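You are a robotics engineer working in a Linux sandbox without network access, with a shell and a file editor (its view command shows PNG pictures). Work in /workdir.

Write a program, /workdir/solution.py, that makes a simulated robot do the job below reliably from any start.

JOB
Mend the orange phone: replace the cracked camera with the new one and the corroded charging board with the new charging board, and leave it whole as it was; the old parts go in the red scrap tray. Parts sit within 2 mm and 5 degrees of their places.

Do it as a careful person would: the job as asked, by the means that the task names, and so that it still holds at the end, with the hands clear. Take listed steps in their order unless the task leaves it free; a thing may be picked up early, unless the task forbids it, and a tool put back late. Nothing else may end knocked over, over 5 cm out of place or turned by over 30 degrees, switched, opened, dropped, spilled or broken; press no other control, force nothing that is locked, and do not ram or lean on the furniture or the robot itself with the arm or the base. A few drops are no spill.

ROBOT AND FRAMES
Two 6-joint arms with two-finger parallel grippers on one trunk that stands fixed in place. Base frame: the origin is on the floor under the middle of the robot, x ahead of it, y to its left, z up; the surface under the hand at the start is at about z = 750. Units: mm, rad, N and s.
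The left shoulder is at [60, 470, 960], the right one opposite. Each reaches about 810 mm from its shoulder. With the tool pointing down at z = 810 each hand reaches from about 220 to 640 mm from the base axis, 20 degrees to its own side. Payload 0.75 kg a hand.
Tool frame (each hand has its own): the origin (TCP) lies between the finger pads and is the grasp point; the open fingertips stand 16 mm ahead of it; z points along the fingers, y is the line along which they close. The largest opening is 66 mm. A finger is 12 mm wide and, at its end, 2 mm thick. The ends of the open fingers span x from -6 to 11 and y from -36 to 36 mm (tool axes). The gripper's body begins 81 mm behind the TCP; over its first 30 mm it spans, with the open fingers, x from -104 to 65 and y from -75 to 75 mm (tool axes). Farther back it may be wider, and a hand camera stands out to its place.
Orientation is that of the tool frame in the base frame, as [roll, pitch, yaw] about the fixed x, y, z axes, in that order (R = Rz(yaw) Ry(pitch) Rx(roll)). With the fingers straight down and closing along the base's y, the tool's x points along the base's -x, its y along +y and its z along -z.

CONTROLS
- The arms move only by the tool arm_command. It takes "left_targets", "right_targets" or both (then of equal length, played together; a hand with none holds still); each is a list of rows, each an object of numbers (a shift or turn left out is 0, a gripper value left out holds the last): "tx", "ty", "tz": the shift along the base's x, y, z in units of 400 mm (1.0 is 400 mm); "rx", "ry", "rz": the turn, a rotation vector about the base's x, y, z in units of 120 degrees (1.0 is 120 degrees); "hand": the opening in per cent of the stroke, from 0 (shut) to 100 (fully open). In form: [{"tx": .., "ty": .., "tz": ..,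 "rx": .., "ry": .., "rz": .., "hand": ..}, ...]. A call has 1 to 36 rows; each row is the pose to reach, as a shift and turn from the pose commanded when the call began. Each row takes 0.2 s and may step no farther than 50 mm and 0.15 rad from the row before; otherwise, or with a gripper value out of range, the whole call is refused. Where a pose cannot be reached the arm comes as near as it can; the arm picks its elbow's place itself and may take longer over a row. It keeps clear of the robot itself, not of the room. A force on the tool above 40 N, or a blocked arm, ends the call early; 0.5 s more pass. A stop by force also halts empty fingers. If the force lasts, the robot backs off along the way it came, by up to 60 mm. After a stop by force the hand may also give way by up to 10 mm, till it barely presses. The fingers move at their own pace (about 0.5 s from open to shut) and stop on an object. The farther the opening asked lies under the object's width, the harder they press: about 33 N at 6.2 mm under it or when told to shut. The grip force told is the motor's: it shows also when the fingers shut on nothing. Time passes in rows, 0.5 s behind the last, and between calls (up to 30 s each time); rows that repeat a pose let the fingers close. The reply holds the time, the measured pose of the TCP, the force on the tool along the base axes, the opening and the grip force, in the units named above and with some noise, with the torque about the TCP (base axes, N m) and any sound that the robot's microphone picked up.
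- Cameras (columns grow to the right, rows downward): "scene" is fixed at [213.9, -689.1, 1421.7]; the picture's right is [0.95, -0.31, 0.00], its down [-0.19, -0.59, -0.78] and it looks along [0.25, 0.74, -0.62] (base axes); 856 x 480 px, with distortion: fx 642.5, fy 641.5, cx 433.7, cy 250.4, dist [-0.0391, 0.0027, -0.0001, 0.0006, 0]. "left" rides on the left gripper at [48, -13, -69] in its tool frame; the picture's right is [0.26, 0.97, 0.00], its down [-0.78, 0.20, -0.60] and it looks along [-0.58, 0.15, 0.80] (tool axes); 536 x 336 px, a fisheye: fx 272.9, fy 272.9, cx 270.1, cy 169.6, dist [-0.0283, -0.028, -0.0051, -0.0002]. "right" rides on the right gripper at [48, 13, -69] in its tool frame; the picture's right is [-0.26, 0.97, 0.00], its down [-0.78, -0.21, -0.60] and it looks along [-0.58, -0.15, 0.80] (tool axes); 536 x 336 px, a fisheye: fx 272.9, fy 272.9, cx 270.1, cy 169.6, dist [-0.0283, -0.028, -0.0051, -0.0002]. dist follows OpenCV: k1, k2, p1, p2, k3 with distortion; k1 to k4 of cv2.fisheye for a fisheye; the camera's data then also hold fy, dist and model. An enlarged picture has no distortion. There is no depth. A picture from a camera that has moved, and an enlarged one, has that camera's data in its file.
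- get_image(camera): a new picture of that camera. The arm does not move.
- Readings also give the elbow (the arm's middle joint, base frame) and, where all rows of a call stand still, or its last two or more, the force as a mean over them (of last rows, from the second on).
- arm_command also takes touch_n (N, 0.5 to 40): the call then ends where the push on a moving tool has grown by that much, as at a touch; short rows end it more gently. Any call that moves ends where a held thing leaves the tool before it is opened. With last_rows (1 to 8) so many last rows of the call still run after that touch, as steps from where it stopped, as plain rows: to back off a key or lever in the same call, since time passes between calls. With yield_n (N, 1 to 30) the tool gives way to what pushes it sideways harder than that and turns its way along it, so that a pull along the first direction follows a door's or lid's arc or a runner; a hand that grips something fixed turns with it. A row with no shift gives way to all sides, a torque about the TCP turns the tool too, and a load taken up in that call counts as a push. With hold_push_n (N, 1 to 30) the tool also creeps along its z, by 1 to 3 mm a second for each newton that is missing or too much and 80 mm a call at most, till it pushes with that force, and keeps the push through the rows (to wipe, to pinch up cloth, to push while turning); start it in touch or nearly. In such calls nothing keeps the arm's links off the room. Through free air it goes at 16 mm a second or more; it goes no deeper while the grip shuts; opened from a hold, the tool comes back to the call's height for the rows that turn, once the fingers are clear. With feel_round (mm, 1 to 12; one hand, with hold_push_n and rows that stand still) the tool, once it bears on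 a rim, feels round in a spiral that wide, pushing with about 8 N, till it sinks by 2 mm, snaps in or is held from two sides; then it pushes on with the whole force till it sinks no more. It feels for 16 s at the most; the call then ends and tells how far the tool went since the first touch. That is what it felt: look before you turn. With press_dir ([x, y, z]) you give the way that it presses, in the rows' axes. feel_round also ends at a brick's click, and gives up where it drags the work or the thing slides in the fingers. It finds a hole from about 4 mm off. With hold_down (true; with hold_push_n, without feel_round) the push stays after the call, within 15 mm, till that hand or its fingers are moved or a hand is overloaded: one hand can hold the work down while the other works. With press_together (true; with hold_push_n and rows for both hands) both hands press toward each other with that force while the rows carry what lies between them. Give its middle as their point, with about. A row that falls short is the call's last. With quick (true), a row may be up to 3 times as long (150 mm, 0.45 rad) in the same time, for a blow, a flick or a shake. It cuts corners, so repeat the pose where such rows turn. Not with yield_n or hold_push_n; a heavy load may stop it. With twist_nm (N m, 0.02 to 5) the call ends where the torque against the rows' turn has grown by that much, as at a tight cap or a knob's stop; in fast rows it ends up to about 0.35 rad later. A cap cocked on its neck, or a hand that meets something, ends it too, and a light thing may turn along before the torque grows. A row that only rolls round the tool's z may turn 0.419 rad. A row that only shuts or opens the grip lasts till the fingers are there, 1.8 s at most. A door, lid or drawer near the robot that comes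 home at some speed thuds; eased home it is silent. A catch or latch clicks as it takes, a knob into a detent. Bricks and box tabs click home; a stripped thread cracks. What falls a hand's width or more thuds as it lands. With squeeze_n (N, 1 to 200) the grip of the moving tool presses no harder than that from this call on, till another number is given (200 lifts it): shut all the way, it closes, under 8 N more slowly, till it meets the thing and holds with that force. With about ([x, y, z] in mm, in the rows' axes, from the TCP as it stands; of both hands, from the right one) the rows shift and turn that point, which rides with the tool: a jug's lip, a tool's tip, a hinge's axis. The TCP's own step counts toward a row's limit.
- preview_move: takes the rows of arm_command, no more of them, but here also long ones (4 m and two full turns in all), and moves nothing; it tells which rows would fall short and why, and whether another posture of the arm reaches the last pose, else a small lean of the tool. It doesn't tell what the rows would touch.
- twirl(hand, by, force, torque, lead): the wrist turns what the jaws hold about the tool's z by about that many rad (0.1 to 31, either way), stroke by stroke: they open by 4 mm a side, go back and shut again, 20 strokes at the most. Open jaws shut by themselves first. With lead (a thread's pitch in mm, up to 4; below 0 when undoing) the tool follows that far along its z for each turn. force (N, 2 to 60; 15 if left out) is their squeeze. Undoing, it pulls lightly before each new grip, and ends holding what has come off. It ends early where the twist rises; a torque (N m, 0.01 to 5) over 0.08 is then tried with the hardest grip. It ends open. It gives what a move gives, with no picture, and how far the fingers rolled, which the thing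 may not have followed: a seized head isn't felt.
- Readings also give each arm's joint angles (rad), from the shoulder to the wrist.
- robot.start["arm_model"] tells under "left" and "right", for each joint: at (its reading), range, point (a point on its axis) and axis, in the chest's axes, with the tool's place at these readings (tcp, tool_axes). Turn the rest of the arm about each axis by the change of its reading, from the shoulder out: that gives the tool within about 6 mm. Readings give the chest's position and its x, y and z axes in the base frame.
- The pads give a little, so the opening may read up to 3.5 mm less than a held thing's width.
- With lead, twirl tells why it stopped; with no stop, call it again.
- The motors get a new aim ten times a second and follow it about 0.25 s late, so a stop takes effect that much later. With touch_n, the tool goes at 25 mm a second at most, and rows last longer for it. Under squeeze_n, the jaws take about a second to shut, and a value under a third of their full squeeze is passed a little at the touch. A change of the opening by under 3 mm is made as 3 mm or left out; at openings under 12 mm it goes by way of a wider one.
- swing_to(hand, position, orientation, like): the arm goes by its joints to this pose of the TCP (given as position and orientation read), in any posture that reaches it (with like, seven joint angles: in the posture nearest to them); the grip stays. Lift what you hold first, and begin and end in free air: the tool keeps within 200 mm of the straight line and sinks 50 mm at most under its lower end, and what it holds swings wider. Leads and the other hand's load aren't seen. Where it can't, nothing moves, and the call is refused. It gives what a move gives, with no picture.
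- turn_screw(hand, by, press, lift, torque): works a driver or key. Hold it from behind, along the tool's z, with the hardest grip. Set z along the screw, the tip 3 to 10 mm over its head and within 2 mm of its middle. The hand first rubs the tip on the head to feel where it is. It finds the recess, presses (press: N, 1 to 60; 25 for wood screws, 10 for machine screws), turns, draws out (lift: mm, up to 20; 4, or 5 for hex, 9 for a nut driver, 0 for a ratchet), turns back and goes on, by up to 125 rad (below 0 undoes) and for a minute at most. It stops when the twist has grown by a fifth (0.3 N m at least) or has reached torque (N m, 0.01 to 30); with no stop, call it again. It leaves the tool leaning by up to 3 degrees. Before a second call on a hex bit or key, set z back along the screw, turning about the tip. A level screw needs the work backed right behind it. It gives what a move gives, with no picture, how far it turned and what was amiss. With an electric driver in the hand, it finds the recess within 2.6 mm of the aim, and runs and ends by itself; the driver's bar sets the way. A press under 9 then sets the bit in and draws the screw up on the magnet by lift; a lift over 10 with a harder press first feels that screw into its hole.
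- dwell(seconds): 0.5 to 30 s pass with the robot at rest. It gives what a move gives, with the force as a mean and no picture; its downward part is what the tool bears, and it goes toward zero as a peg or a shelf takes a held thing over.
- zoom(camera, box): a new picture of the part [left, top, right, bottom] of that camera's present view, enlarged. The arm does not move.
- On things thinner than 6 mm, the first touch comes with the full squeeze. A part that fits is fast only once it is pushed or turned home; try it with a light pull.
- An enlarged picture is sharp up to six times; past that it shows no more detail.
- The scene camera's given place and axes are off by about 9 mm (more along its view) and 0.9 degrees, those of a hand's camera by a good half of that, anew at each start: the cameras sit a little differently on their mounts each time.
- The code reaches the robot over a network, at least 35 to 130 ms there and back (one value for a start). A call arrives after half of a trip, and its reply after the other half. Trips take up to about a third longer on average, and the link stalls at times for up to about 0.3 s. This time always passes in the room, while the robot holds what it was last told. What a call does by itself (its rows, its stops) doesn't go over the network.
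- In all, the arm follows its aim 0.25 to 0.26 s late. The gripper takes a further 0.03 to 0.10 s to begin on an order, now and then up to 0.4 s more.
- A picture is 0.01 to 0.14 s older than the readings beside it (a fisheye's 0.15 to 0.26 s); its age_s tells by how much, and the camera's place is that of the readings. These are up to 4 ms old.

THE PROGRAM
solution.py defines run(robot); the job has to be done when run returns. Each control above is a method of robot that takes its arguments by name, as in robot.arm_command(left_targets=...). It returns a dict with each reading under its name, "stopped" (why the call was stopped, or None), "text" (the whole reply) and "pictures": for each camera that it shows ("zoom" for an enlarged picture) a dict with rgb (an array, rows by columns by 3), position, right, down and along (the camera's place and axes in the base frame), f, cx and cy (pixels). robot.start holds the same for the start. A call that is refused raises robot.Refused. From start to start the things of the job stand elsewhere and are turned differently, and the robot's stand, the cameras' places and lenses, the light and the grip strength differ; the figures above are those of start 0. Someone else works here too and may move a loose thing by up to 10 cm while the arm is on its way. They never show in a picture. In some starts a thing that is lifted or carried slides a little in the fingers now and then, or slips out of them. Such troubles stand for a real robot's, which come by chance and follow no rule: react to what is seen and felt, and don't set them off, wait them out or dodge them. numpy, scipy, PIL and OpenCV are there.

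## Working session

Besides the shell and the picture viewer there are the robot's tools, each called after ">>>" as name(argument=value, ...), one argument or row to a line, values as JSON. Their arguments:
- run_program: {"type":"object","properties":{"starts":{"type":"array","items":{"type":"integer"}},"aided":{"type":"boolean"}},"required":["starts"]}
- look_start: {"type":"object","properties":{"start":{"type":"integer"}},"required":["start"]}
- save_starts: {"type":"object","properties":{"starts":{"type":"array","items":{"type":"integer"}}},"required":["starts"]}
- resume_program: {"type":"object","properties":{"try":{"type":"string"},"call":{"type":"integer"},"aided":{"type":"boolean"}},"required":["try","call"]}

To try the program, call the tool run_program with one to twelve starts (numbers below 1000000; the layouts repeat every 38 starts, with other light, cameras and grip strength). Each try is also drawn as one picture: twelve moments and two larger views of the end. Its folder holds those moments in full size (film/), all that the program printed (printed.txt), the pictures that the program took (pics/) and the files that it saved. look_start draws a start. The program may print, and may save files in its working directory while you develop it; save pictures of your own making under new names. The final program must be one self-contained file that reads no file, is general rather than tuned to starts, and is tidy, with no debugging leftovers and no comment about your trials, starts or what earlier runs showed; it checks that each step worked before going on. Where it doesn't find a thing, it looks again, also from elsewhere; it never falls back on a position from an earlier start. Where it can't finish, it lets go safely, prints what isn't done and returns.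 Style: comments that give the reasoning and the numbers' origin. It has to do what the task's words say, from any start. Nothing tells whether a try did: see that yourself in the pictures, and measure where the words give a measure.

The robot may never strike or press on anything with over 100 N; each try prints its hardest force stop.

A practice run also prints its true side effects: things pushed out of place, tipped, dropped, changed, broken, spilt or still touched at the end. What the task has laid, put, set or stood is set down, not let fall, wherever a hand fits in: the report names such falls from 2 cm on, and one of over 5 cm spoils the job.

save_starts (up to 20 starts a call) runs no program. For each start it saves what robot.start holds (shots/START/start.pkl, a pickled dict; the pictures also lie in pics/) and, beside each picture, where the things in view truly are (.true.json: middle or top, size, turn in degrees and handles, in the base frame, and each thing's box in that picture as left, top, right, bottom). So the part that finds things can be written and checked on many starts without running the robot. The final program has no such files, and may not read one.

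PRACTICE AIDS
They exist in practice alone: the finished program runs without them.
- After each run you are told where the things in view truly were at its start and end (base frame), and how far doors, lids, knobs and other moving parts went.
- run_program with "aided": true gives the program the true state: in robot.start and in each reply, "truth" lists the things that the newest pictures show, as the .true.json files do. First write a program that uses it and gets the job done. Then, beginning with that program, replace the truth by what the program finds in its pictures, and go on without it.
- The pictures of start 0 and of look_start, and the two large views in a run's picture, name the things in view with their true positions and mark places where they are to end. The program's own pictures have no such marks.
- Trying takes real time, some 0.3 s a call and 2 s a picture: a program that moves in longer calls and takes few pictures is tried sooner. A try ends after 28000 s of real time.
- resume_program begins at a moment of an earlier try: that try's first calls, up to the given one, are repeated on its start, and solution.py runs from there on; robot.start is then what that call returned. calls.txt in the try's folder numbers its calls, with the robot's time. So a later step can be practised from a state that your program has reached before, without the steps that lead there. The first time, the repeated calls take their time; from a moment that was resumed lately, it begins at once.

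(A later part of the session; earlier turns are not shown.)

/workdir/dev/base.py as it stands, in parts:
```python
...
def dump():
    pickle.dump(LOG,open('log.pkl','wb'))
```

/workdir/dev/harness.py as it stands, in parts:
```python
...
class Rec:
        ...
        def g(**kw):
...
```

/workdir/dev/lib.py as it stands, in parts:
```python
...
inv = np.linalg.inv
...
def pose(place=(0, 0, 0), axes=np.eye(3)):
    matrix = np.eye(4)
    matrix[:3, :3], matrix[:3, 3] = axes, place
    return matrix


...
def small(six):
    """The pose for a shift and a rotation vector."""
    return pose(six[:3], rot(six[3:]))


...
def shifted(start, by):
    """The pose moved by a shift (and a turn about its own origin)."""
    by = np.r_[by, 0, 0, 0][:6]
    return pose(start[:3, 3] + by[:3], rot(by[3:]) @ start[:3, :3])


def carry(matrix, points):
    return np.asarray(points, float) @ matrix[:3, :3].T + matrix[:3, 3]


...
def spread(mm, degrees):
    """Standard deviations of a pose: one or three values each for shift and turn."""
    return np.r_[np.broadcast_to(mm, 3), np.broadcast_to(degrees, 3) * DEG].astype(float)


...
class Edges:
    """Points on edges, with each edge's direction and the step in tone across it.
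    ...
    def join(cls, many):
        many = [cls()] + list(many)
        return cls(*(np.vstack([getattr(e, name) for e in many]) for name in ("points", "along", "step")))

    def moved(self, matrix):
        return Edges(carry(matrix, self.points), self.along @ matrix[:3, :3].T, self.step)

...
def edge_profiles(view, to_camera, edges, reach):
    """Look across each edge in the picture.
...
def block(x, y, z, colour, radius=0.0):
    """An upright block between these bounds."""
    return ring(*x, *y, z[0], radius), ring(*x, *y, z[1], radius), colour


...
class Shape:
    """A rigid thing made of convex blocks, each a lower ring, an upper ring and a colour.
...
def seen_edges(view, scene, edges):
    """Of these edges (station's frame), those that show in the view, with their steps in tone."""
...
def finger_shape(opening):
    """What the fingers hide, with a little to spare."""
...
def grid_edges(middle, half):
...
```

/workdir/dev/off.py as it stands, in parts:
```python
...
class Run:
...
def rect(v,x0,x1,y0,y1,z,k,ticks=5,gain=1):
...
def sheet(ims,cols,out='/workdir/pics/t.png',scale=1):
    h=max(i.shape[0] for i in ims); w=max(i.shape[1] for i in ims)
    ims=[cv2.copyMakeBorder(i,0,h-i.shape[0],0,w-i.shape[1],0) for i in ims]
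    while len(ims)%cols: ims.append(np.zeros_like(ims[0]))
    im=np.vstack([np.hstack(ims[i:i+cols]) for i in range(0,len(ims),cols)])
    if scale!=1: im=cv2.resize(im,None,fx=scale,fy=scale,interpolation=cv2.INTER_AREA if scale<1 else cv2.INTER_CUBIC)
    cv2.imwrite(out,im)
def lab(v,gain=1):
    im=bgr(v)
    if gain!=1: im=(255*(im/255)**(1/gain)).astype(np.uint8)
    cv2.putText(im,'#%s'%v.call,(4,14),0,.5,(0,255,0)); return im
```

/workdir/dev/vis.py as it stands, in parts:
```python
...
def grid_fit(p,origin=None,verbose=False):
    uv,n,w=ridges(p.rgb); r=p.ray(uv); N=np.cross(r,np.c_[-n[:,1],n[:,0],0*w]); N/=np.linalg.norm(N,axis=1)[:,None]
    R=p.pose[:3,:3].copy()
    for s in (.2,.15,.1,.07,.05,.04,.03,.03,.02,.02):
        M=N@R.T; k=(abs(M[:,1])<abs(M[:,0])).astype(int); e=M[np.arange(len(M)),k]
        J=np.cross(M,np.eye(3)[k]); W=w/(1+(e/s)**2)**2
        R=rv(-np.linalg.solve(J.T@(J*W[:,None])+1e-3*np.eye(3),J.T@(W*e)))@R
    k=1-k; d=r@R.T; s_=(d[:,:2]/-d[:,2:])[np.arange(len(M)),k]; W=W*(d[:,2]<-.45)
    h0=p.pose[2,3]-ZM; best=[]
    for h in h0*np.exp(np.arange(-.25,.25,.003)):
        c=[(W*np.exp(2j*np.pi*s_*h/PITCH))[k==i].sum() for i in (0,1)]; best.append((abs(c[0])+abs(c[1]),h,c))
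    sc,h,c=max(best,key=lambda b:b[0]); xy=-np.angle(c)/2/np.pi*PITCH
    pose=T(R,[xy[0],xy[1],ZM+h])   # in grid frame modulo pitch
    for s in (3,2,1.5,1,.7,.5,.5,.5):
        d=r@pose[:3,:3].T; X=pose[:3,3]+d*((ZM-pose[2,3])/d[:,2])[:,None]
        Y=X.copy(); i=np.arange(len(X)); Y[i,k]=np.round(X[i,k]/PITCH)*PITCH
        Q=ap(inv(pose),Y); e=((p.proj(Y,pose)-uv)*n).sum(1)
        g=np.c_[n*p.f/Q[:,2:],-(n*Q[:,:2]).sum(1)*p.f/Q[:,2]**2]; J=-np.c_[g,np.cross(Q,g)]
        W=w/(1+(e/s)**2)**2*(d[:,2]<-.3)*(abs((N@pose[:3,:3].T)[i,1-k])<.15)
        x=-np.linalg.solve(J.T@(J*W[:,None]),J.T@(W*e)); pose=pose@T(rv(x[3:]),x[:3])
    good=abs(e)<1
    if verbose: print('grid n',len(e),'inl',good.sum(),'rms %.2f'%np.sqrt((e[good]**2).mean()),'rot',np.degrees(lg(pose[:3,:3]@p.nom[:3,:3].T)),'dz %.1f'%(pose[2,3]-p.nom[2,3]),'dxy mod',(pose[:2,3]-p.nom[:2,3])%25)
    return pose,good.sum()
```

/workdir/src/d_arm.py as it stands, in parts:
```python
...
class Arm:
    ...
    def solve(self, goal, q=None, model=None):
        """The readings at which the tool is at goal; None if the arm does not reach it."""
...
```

View /workdir/pics/t.png

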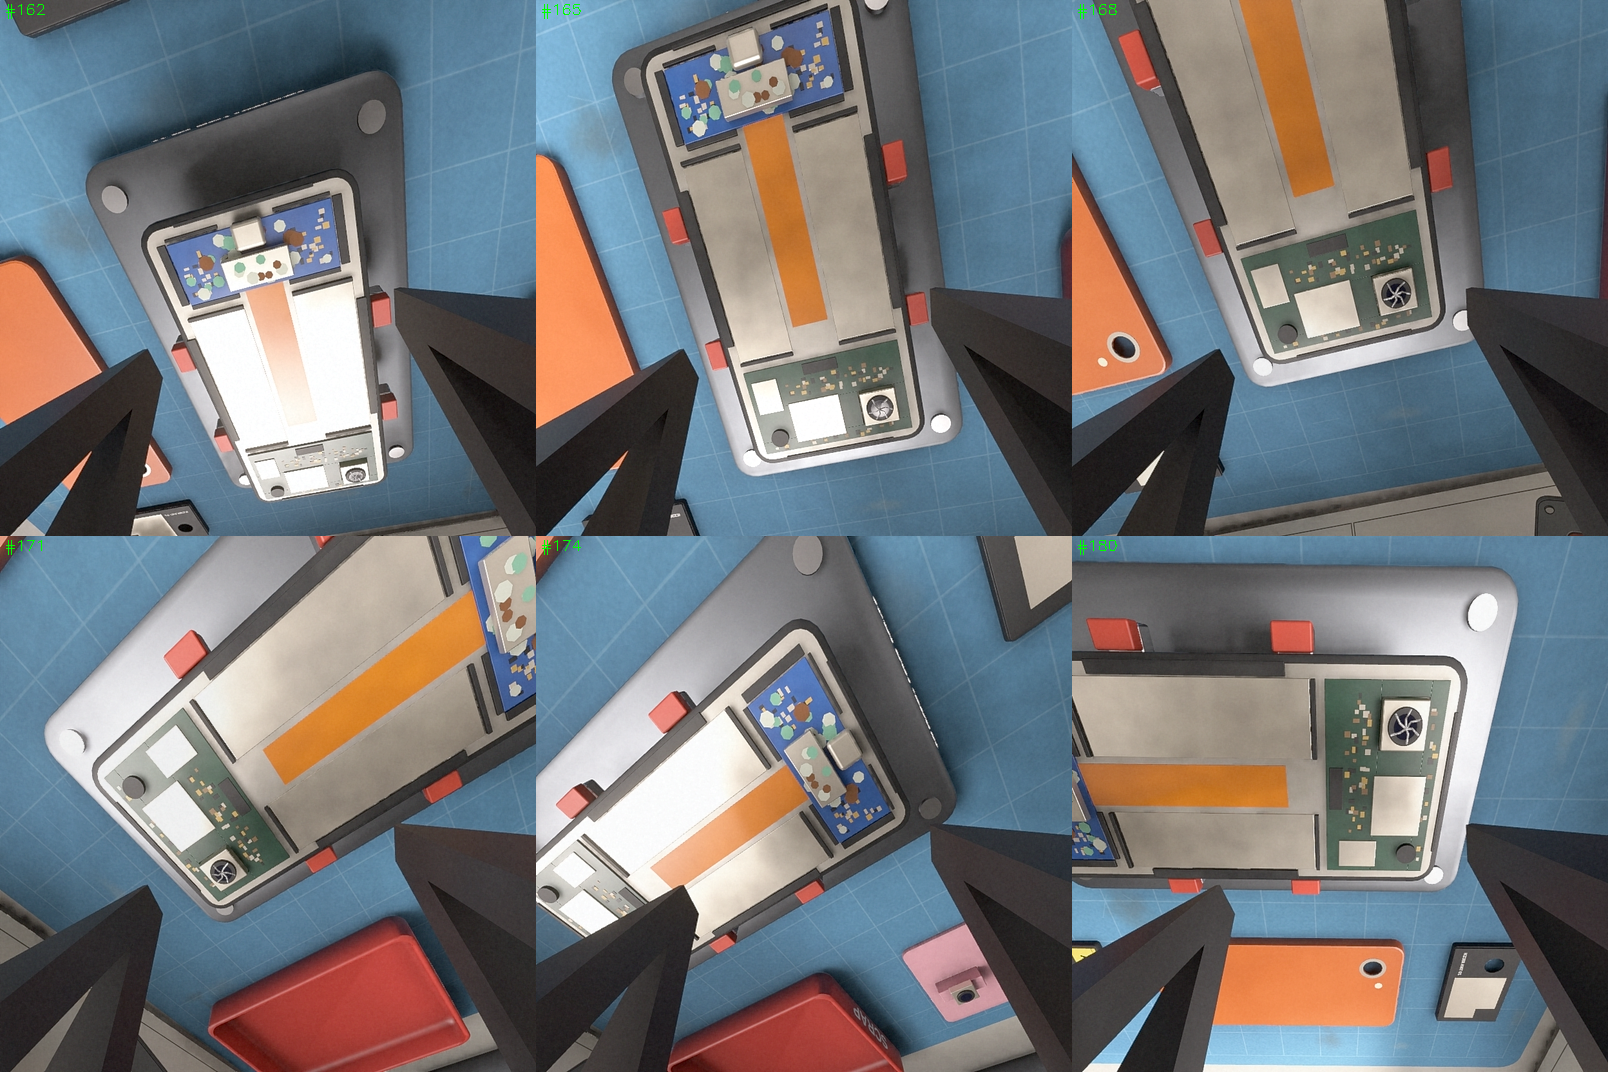

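```bash
cd /workdir; cat > dev/t.py <<'E'
from off import *
R=Run('010_start4'); 
V=R.views
for i in (165,168,174,177,180): print(i,V[i].pose[:3,3],V[i].f)
sheet([rect(V[165],-72,-22,-36,36,33,9,gain=1.4),rect(V[174],-72,-22,-36,36,33,9,gain=1.4),rect(V[177],-72,-22,-36,36,33,9,gain=1.4),rect(V[168],22,72,-36,36,33,9,gain=1.4),rect(V[171],22,72,-36,36,33,9,gain=1.4),rect(V[180],22,72,-36,36,33,9,gain=1.4)],3)
E
python3 dev/t.py
```

```text
165 [  6.85  11.36 153.31] 356.8
168 [ 26.2   11.08 148.01] 356.8
174 [-59.8  -22.92 146.4 ] 356.8
177 [-36.3   31.08 146.51] 356.8
180 [ 36.85  30.15 144.37] 356.8
```

View /workdir/pics/t.png

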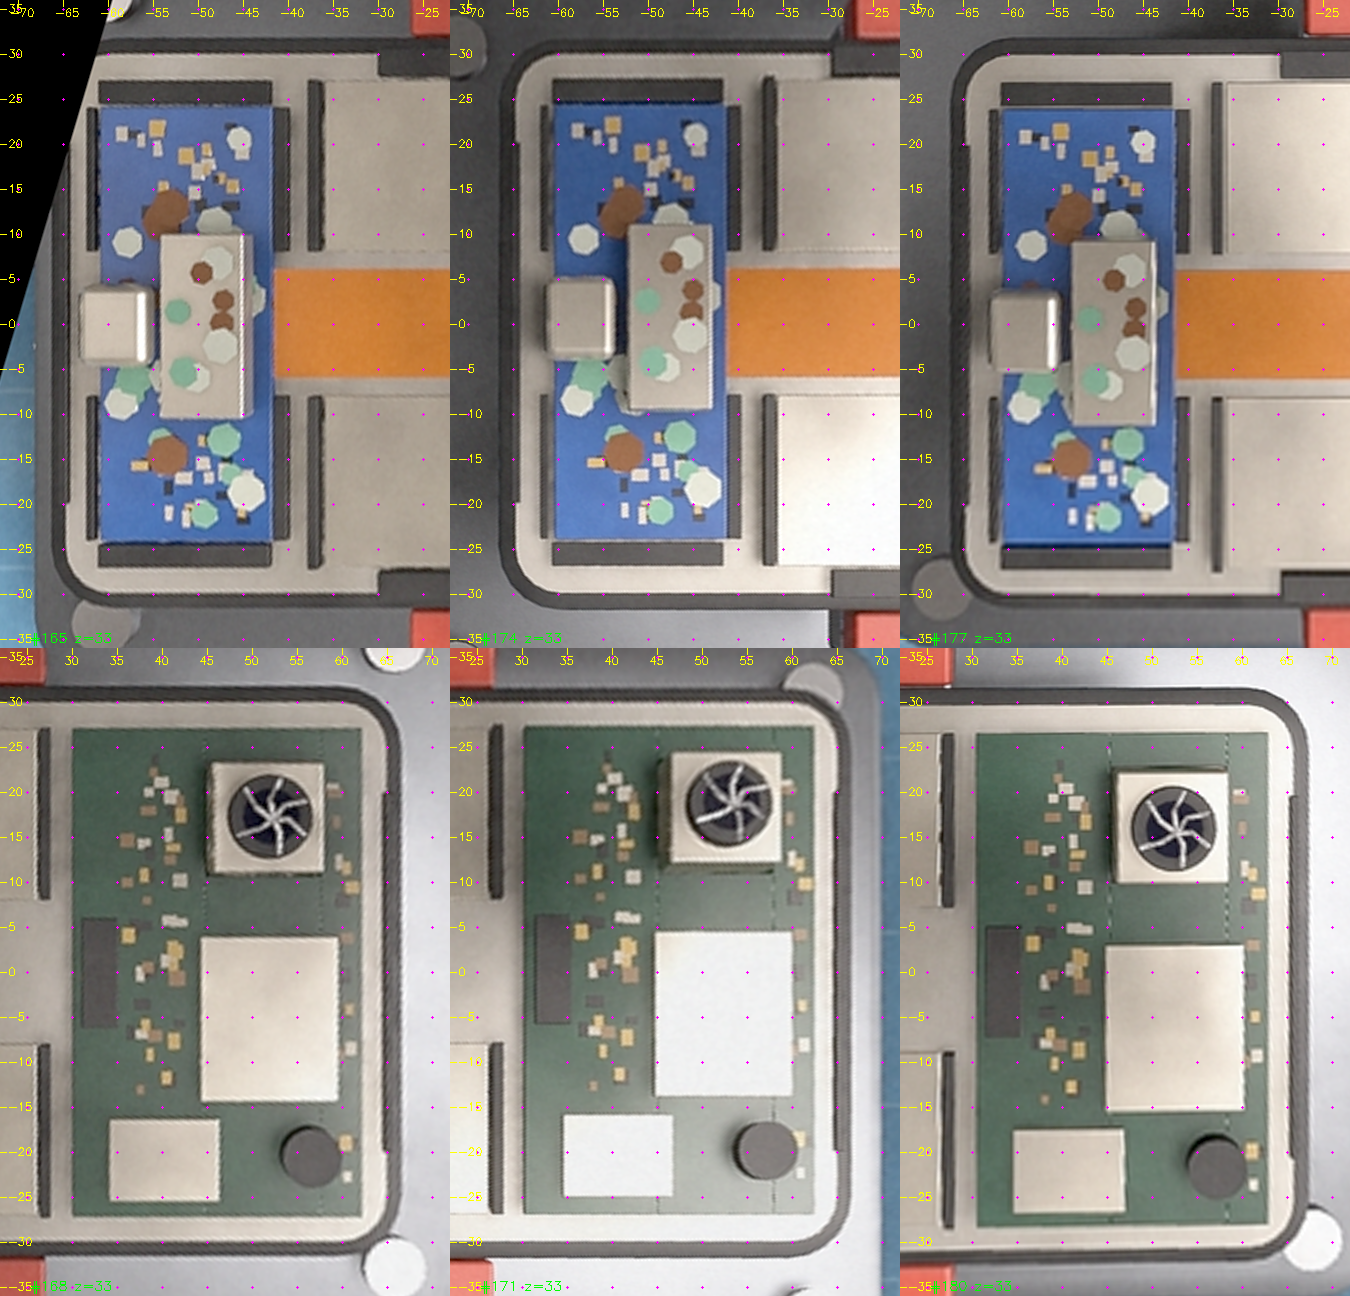

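```bash
cd /workdir; cat > dev/t.py <<'E'
from off import *
R=Run('010_start11'); 
V=R.views
print([k for k in R.views if 54<k<80])
sheet([rect(V[61],-72,72,-36,36,38,9,gain=1.6),rect(V[76],-72,72,-36,36,38,9,gain=1.6)],1)
sheet([lab(V[i],1.8) for i in (58,64,67,70,73,76)],3,'pics/u.png')
E
python3 dev/t.py
```

```text
[57, 58, 60, 61, 63, 64, 66, 67, 69, 70, 72, 73, 75, 76, 78, 79]
```

View /workdir/pics/t.png

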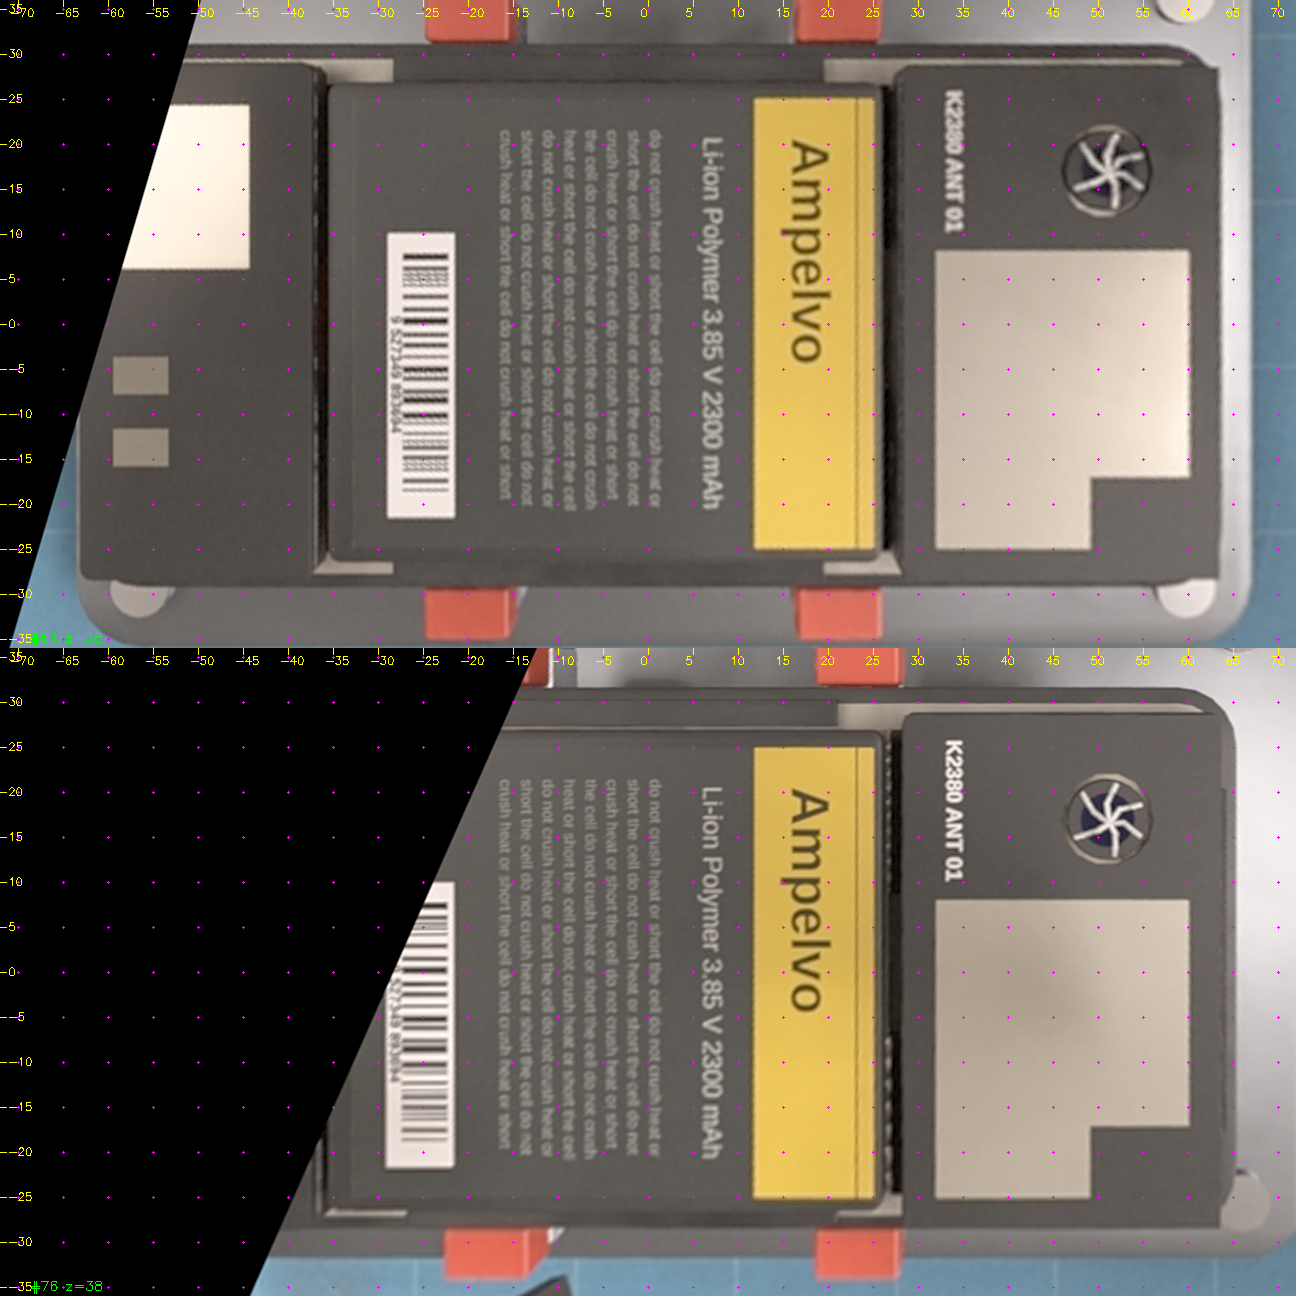

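View /workdir/pics/u.png

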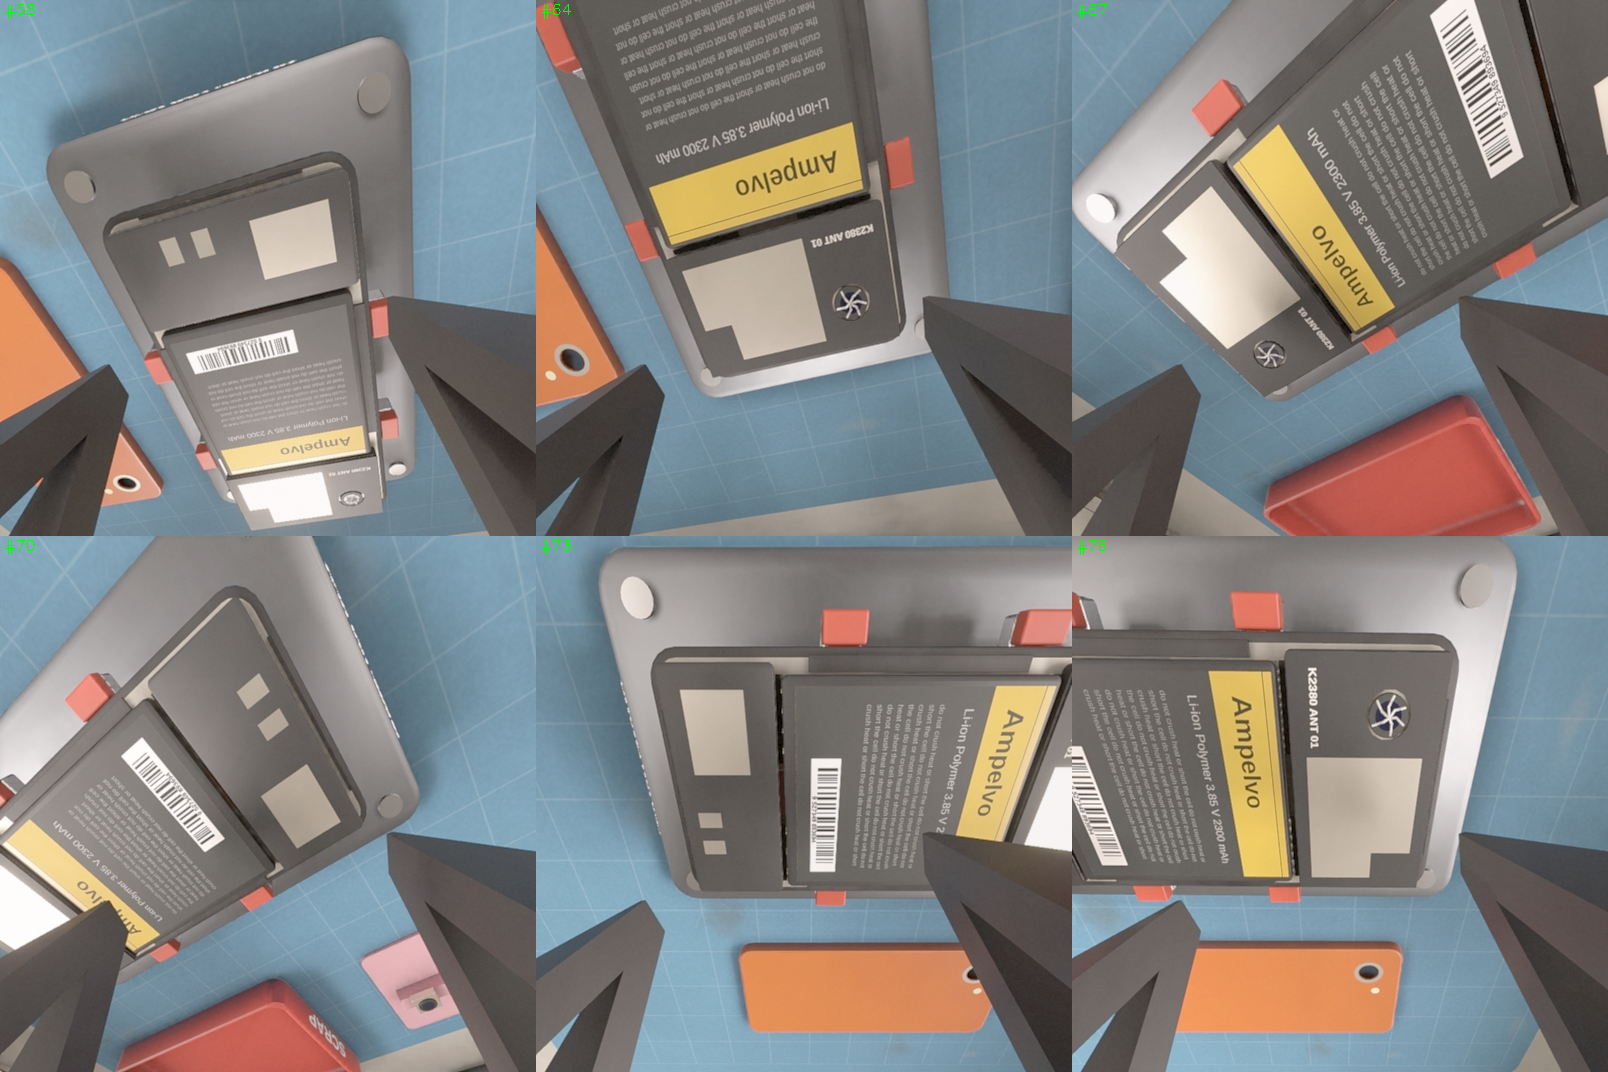

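```bash
cd /workdir; cat > dev/ba.py <<'E'
"""bundle adjustment of block dimensions. SPEC: name -> list of [x0,x1,y0,y1,z0,z1,colour,radius,mirror]"""
from off import *
import copy
from scipy.sparse import lil_matrix
def blocks_of(b):
    x0,x1,y0,y1,z0,z1,c,r,m=b
    out=[]
    for sx in ((1,-1) if 'x' in m else (1,)):
        for sy in ((1,-1) if 'y' in m else (1,)):
            rr=min(r,(x1-x0)/2,(y1-y0)/2)
            out.append((block(sorted((x0*sx,x1*sx)),sorted((y0*sy,y1*sy)),(z0,z1),c,rr),sx,sy))
    return out
def adjust(SPEC,obs,free,rounds=4,sig=0.7,verbose=True,posesig=(1,.3),widths=(3,2,1.2,1,1,1,1)):
    """obs: list of dict(view, things=[(name, placekey)], opening); places: dict key->pose (key None = identity)"""
    for it in range(rounds):
        shapes={n:Shape(n,*[bb[0] for b in S for bb in blocks_of(b)]) for n,S in SPEC.items()}
        cols={}; n=0
        for name in free:
            for i in range(len(SPEC[name])): cols[name,i]=n; n+=6
        npar=n
        for k in PLACES: cols[k]=n; n+=6
        for o in obs:
            if id(o['group']) not in cols: cols[id(o['group'])]=n; n+=6
        H=np.zeros((n,n)); g=np.zeros(n); stat={}; w0=widths[it]
        for o in obs:
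            v=o['view']; v.pose=o['group'][0]
            scene=[(shapes[nm],PLACES.get(k,I4)) for nm,k in o['things']]+[(finger_shape(v.extra[1]),v.pose@inv(inv(v.extra[0])@v.pose0))]
            items=[(None,None,None,None,None,grid_edges(v.pose[:2,3]+[30,0],110))]
            for nm,k in o['things']:
                for i,b in enumerate(SPEC[nm]):
                    if b[6] is None or 's' in b[8]: continue
                    for bl,sx,sy in blocks_of(b): items.append((nm,i,k,sx,sy,Shape('',bl).edges.moved(PLACES.get(k,I4))))
            E=Edges.join([i[5] for i in items]); ids=np.concatenate([[j]*len(i[5]) for j,i in enumerate(items)])
            key={p.tobytes():j for p,j in zip(E.points,ids)}
            E=seen_edges(v,scene,E); ids=np.array([key[p.tobytes()] for p in E.points])
            reach=int(2*w0+2)
            st,re,slide,pix=edge_profiles(v,inv(v.pose),E,reach)
            pk=np.zeros(re.shape,bool); pk[:,1:-1]=(re[:,1:-1]>re[:,:-2])&(re[:,1:-1]>=re[:,2:]); st=st*pk
            off=np.arange(st.shape[1])*.5-reach; best=np.clip((st/(1+(off/(1.5*w0))**2)).argmax(1),1,len(off)-2); r=np.arange(len(best))
            a,b_,c=(re[r,best+k] for k in(-1,0,1)); miss=off[best]+.5*np.clip(.5*(c-a)/np.maximum(2*b_-a-c,1e-6),-1,1)
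            w=st[r,best]/(1+(miss/w0)**2)**2*np.where(np.isnan(E.step[:,0]),.3,1)
            s=slide@inv(v.pose)[:3,:3]; J=np.zeros((len(E),n)); c0=cols[id(o['group'])]
            J[:,c0:c0+3]=-s; J[:,c0+3:c0+6]=-np.cross(E.points-v.pose[:3,3],s)
            o['draw']=(pix,(st[r,best]>.3)&(abs(miss)<1.2),miss)
            for j in np.unique(ids):
                nm,i,k,sx,sy,_=items[j]; m=ids==j
                stat.setdefault((nm,i),[]).append(np.c_[o['draw'][1][m],miss[m]])
                if nm is None: continue
                P=PLACES.get(k,I4)
                if k in PLACES:
                    cen=carry(P,shapes[nm].corners.mean(0)); J[m,cols[k]:cols[k]+3]=s[m]; J[m,cols[k]+3:cols[k]+6]=np.cross(E.points[m]-cen,s[m])
                if nm in free:
                    b=SPEC[nm][i]; p=carry(inv(P),E.points[m])*[sx,sy,1]; sl=s[m]@P[:3,:3]*[sx,sy,1]
                    for ax in range(3):
                        u=(p[:,ax]-b[2*ax])/(b[2*ax+1]-b[2*ax])
                        if ax==2 and b[5]-b[4]<.25: J[m,cols[nm,i]+5]=sl[:,2]; continue
                        J[m,cols[nm,i]+2*ax]=sl[:,ax]*(1-u); J[m,cols[nm,i]+2*ax+1]=sl[:,ax]*u
            nz=np.flatnonzero(abs(J).sum(0)); Jn=J[:,nz]
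            H[np.ix_(nz,nz)]+=Jn.T@(Jn*w[:,None]); g[nz]+=Jn.T@(w*miss)
        pr=np.r_[np.full(npar,sig),np.tile(spread(*posesig),(n-npar)//6)]
        H[np.diag_indices(n)]+=pr**-2.; x=np.linalg.solve(H,g); sd=np.sqrt(np.diag(inv(H)))
        for name in free:
            for i,b in enumerate(SPEC[name]):
                d=x[cols[name,i]:cols[name,i]+6].copy()
                if b[5]-b[4]<.25: d[4]=d[5]
                elif b[5]+d[5]-b[4]-d[4]<.3: d[4]=b[5]+d[5]-.3-b[4]
                for q in range(6): b[q]+=d[q]
        for k in PLACES:
            nm=[t[0] for o in obs for t in o['things'] if t[1]==k]
            if not nm: continue
            cen=carry(PLACES[k],shapes[nm[0]].corners.mean(0)); PLACES[k]=pose(cen)@small(x[cols[k]:cols[k]+6])@pose(-cen)@PLACES[k]
        done=set()
        for o in obs:
            if id(o['group']) not in done: done.add(id(o['group'])); c0=cols[id(o['group'])]; o['group'][0]=shifted(o['group'][0],x[c0:c0+6])
    for o in obs: o['view'].pose=o['group'][0]
    if verbose:
        for name in free:
            print(name)
            for i,b in enumerate(SPEC[name]):
                S=np.vstack(stat.get((name,i),[np.zeros((0,2))]))
                print('  ',[round(float(t),2) for t in b[:6]],b[6],'n',len(S),'hit %.2f'%(S[:,0].mean() if len(S) else 0),'rms %.2f'%(np.sqrt((S[S[:,0]>0,1]**2).mean()) if S[:,0].sum() else 0),'sd',sd[cols[name,i]:cols[name,i]+6].round(1))
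I4=np.eye(4); PLACES={}
def observations(R,lo,hi,things):
    out=[]; last=None
    for k,v in R.views.items():
        if lo<=k<=hi and v.known:
            v.pose0=v.pose.copy()
            if last is None or last[0]!=k-1: grp=[v.pose.copy()]
            out.append(dict(view=v,things=things,group=grp)); last=(k,)
    return out
def draw(o,gain=1.3,k=1):
    im=lab(o['view'],gain); pix,hit,miss=o['draw']
    if k!=1: im=cv2.resize(im,None,fx=k,fy=k,interpolation=cv2.INTER_CUBIC)
    for p,h in zip(pix,hit):
        q=((p+.5)*k-.5).round().astype(int); im[q[1],q[0]]=(0,255,0) if h else (0,0,255)
    return im
E
cat > dev/spec.py <<'E'
D=(35,35,38); G=(95,95,95); RD=(215,55,45); ST=(190,180,165); GR=(45,85,60); BL=(35,75,170); FX=(215,125,35); YE=(235,200,70); WH=(235,230,225); OR=(255,130,55); BE=(200,185,165)
SPEC=dict(
holder=[[-85,85,-51,51,0,8,G,6,'s'],[-82,-74,40,48,8,9,ST,4,'xy'],[17,27,32,39,29,33,RD,0,'xy'],[17,27,32,41,8,29,None,0,'xy'],
  [-66.5,66.5,-31.5,31.5,29.7,32.5,D,7.5,'']],
chassis=[[-64.8,64.8,-29.8,29.8,32.5,32.55,ST,6,''],[-62.2,-60.9,8,24,32.5,33.7,D,0,'y'],[-41.4,-40,8,24,32.5,33.7,D,0,'y'],[-61,-42,24.5,27,32.5,33.7,D,0,'y'],
  [-37.7,-36.4,8,27,32.5,34,D,0,'y'],[26.4,27.6,8,27,32.5,34,D,0,'y'],[-30,20,27.4,30.5,32.5,33.7,D,0,'y'],[64.3,65.6,-20,20,32.5,33.7,D,0,'x'],
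  [30,62,-27,27,32.5,33.6,GR,0,''],[44.3,59.5,-14,4,33.6,35,ST,0,''],[34,46.3,-25,-16,33.6,35,ST,0,''],[31,35,-6,6,33.6,34.2,D,0,''],[52.7,59.3,-23.3,-16.7,33.6,35,D,3.3,'']],
camera=[[45,57,11,23,33,37,ST,0,''],[46.6,55.4,12.6,21.4,37,38.3,D,4.4,'']],
board=[[-60.7,-41.7,-24,24,32.8,33.6,BL,0,''],[-53,-44,-10,10,33.6,36.7,ST,0,''],[-61.7,-54.5,-4.3,4.3,33.6,36.5,ST,0,''],[-41.7,18.3,-6,6,33,33.2,FX,0,'']],
cover=[[28,64,-29,29,33,37.9,D,1,''],[32,60,-17,8,37.9,38,BE,0,''],[32,49,-25,-10,37.9,38,BE,0,'']],
battery=[[-36,26,-27,27,33.5,38.1,D,1.5,''],[11.8,25.2,-25,25,38.1,38.2,YE,0,''],[-29,-21.4,-21.6,10.1,38.1,38.2,WH,0,'']],
speaker=[[-64,-38,-29,29,33,38,D,1,''],[-60,-44.3,6,24.4,38,38.1,BE,0,''],[-59.5,-53.3,-7.8,-3.6,38,38.1,BE,0,''],[-59.5,-53.3,-15.8,-11.6,38,38.1,BE,0,'']],
back=[[-67,67,-32,32,33.5,38.9,OR,8,''],[-66.4,66.4,-31.4,31.4,38.9,39.5,OR,7.4,''],[44,58,10,24,39.5,39.6,WH,7,''],[46.2,55.8,12.2,21.8,39.6,39.7,D,4.8,''],[53,57,2,6,39.5,39.6,WH,2,'']],
)
E
cat > dev/t.py <<'E'
from ba import *
from spec import *
R=Run('010_start4'); S=Run('010_start11')
base=[('holder',None),('chassis',None)]
bare=base+[('camera',None),('board',None)]
obs=observations(R,159,183,bare)+observations(S,161,185,bare)
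adjust(SPEC,obs,['holder','chassis','camera','board'],5)
sheet([draw(o) for o in obs[1:16:2]],4)
pickle.dump(SPEC,open('dev/spec.pkl','wb'))
E
time python3 dev/t.py
```

```text
holder
   [-85.0, 85.0, -51.0, 51.0, 0.0, 8.0] (95, 95, 95) n 0 hit 0.00 rms 0.00 sd [0.7 0.7 0.7 0.7 0.7 0.7]
   [-83.34, -72.82, 40.11, 47.81, 7.09, 7.67] (190, 180, 165) n 0 hit 0.00 rms 0.00 sd [0.7 0.7 0.7 0.7 0.7 0.7]
   [17.04, 26.71, 32.36, 38.07, 31.29, 32.07] (215, 55, 45) n 2157 hit 0.94 rms 0.42 sd [0.  0.  0.  0.1 0.3 0.1]
   [17.0, 27.0, 32.0, 41.0, 8.0, 29.0] None n 0 hit 0.00 rms 0.00 sd [0.7 0.7 0.7 0.7 0.7 0.7]
   [-66.78, 66.76, -31.89, 31.94, 32.06, 32.36] (35, 35, 38) n 7904 hit 0.85 rms 0.38 sd [0.  0.  0.  0.  0.2 0. ]
chassis
   [-64.83, 64.46, -29.98, 29.98, 32.96, 33.01] (190, 180, 165) n 12976 hit 0.89 rms 0.41 sd [0.  0.  0.  0.  0.7 0. ]
   [-62.09, -60.46, 7.89, 23.85, 33.58, 33.88] (35, 35, 38) n 1920 hit 0.93 rms 0.49 sd [0.  0.  0.  0.  0.1 0.1]
   [-41.99, -39.81, 7.92, 23.98, 33.0, 33.3] (35, 35, 38) n 1340 hit 1.00 rms 0.35 sd [0.7 0.  0.  0.  0.1 0.1]
   [-60.82, -41.8, 24.18, 26.95, 33.15, 33.45] (35, 35, 38) n 2311 hit 1.00 rms 0.30 sd [0.  0.  0.  0.  0.1 0.1]
   [-37.69, -35.89, 7.88, 26.96, 33.52, 33.82] (35, 35, 38) n 2965 hit 1.00 rms 0.36 sd [0.  0.  0.  0.  0.1 0.1]
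   [26.01, 27.56, 7.9, 26.96, 33.34, 33.64] (35, 35, 38) n 3070 hit 0.95 rms 0.35 sd [0.  0.  0.  0.  0.1 0.1]
   [-29.97, 19.93, 27.18, 31.7, 32.79, 33.09] (35, 35, 38) n 8153 hit 0.93 rms 0.42 sd [0.  0.  0.  0.  0.1 0.1]
   [64.62, 66.77, -19.71, 19.98, 31.99, 32.29] (35, 35, 38) n 1964 hit 0.76 rms 0.34 sd [0.7 0.  0.4 0.3 0.4 0.1]
   [29.8, 62.07, -27.16, 27.01, 33.01, 33.31] (45, 85, 60) n 5966 hit 0.91 rms 0.34 sd [0.  0.  0.  0.  0.1 0.1]
   [43.85, 58.84, -13.95, 3.94, 34.9, 35.2] (190, 180, 165) n 2539 hit 0.95 rms 0.32 sd [0.  0.  0.  0.  0.1 0.1]
   [33.91, 45.92, -24.91, -16.01, 34.7, 35.0] (190, 180, 165) n 1437 hit 0.93 rms 0.30 sd [0.  0.  0.  0.  0.1 0.1]
   [30.34, 34.72, -6.05, 6.15, 34.6, 34.9] (35, 35, 38) n 1340 hit 0.79 rms 0.46 sd [0.  0.  0.  0.  0.1 0.1]
   [52.22, 59.56, -23.27, -16.65, 34.6, 34.9] (35, 35, 38) n 714 hit 0.96 rms 0.41 sd [0.1 0.1 0.  0.  0.1 0.1]
camera
   [44.95, 56.85, 11.07, 22.73, 33.0, 36.88] (190, 180, 165) n 1314 hit 0.89 rms 0.37 sd [0.  0.  0.  0.  0.7 0.1]
   [46.24, 55.58, 12.43, 21.46, 37.21, 37.51] (35, 35, 38) n 679 hit 0.99 rms 0.28 sd [0.  0.1 0.  0.  0.1 0.1]
board
   [-60.37, -41.45, -23.89, 24.11, 33.62, 33.92] (35, 75, 170) n 3927 hit 0.95 rms 0.46 sd [0.  0.  0.  0.  0.1 0.1]
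   [-52.4, -43.4, -9.84, 9.78, 34.43, 36.74] (190, 180, 165) n 2113 hit 0.92 rms 0.40 sd [0.  0.  0.  0.  0.1 0.1]
   [-61.49, -54.09, -4.18, 3.81, 34.18, 36.42] (190, 180, 165) n 765 hit 0.72 rms 0.57 sd [0.1 0.  0.  0.  0.2 0.1]
   [-41.81, 18.28, -5.94, 6.07, 33.03, 33.23] (215, 125, 35) n 5861 hit 0.95 rms 0.20 sd [0.7 0.  0.  0.  0.7 0.1]
real	0m34.130s
user	1m1.398s
sys	0m3.665s
```

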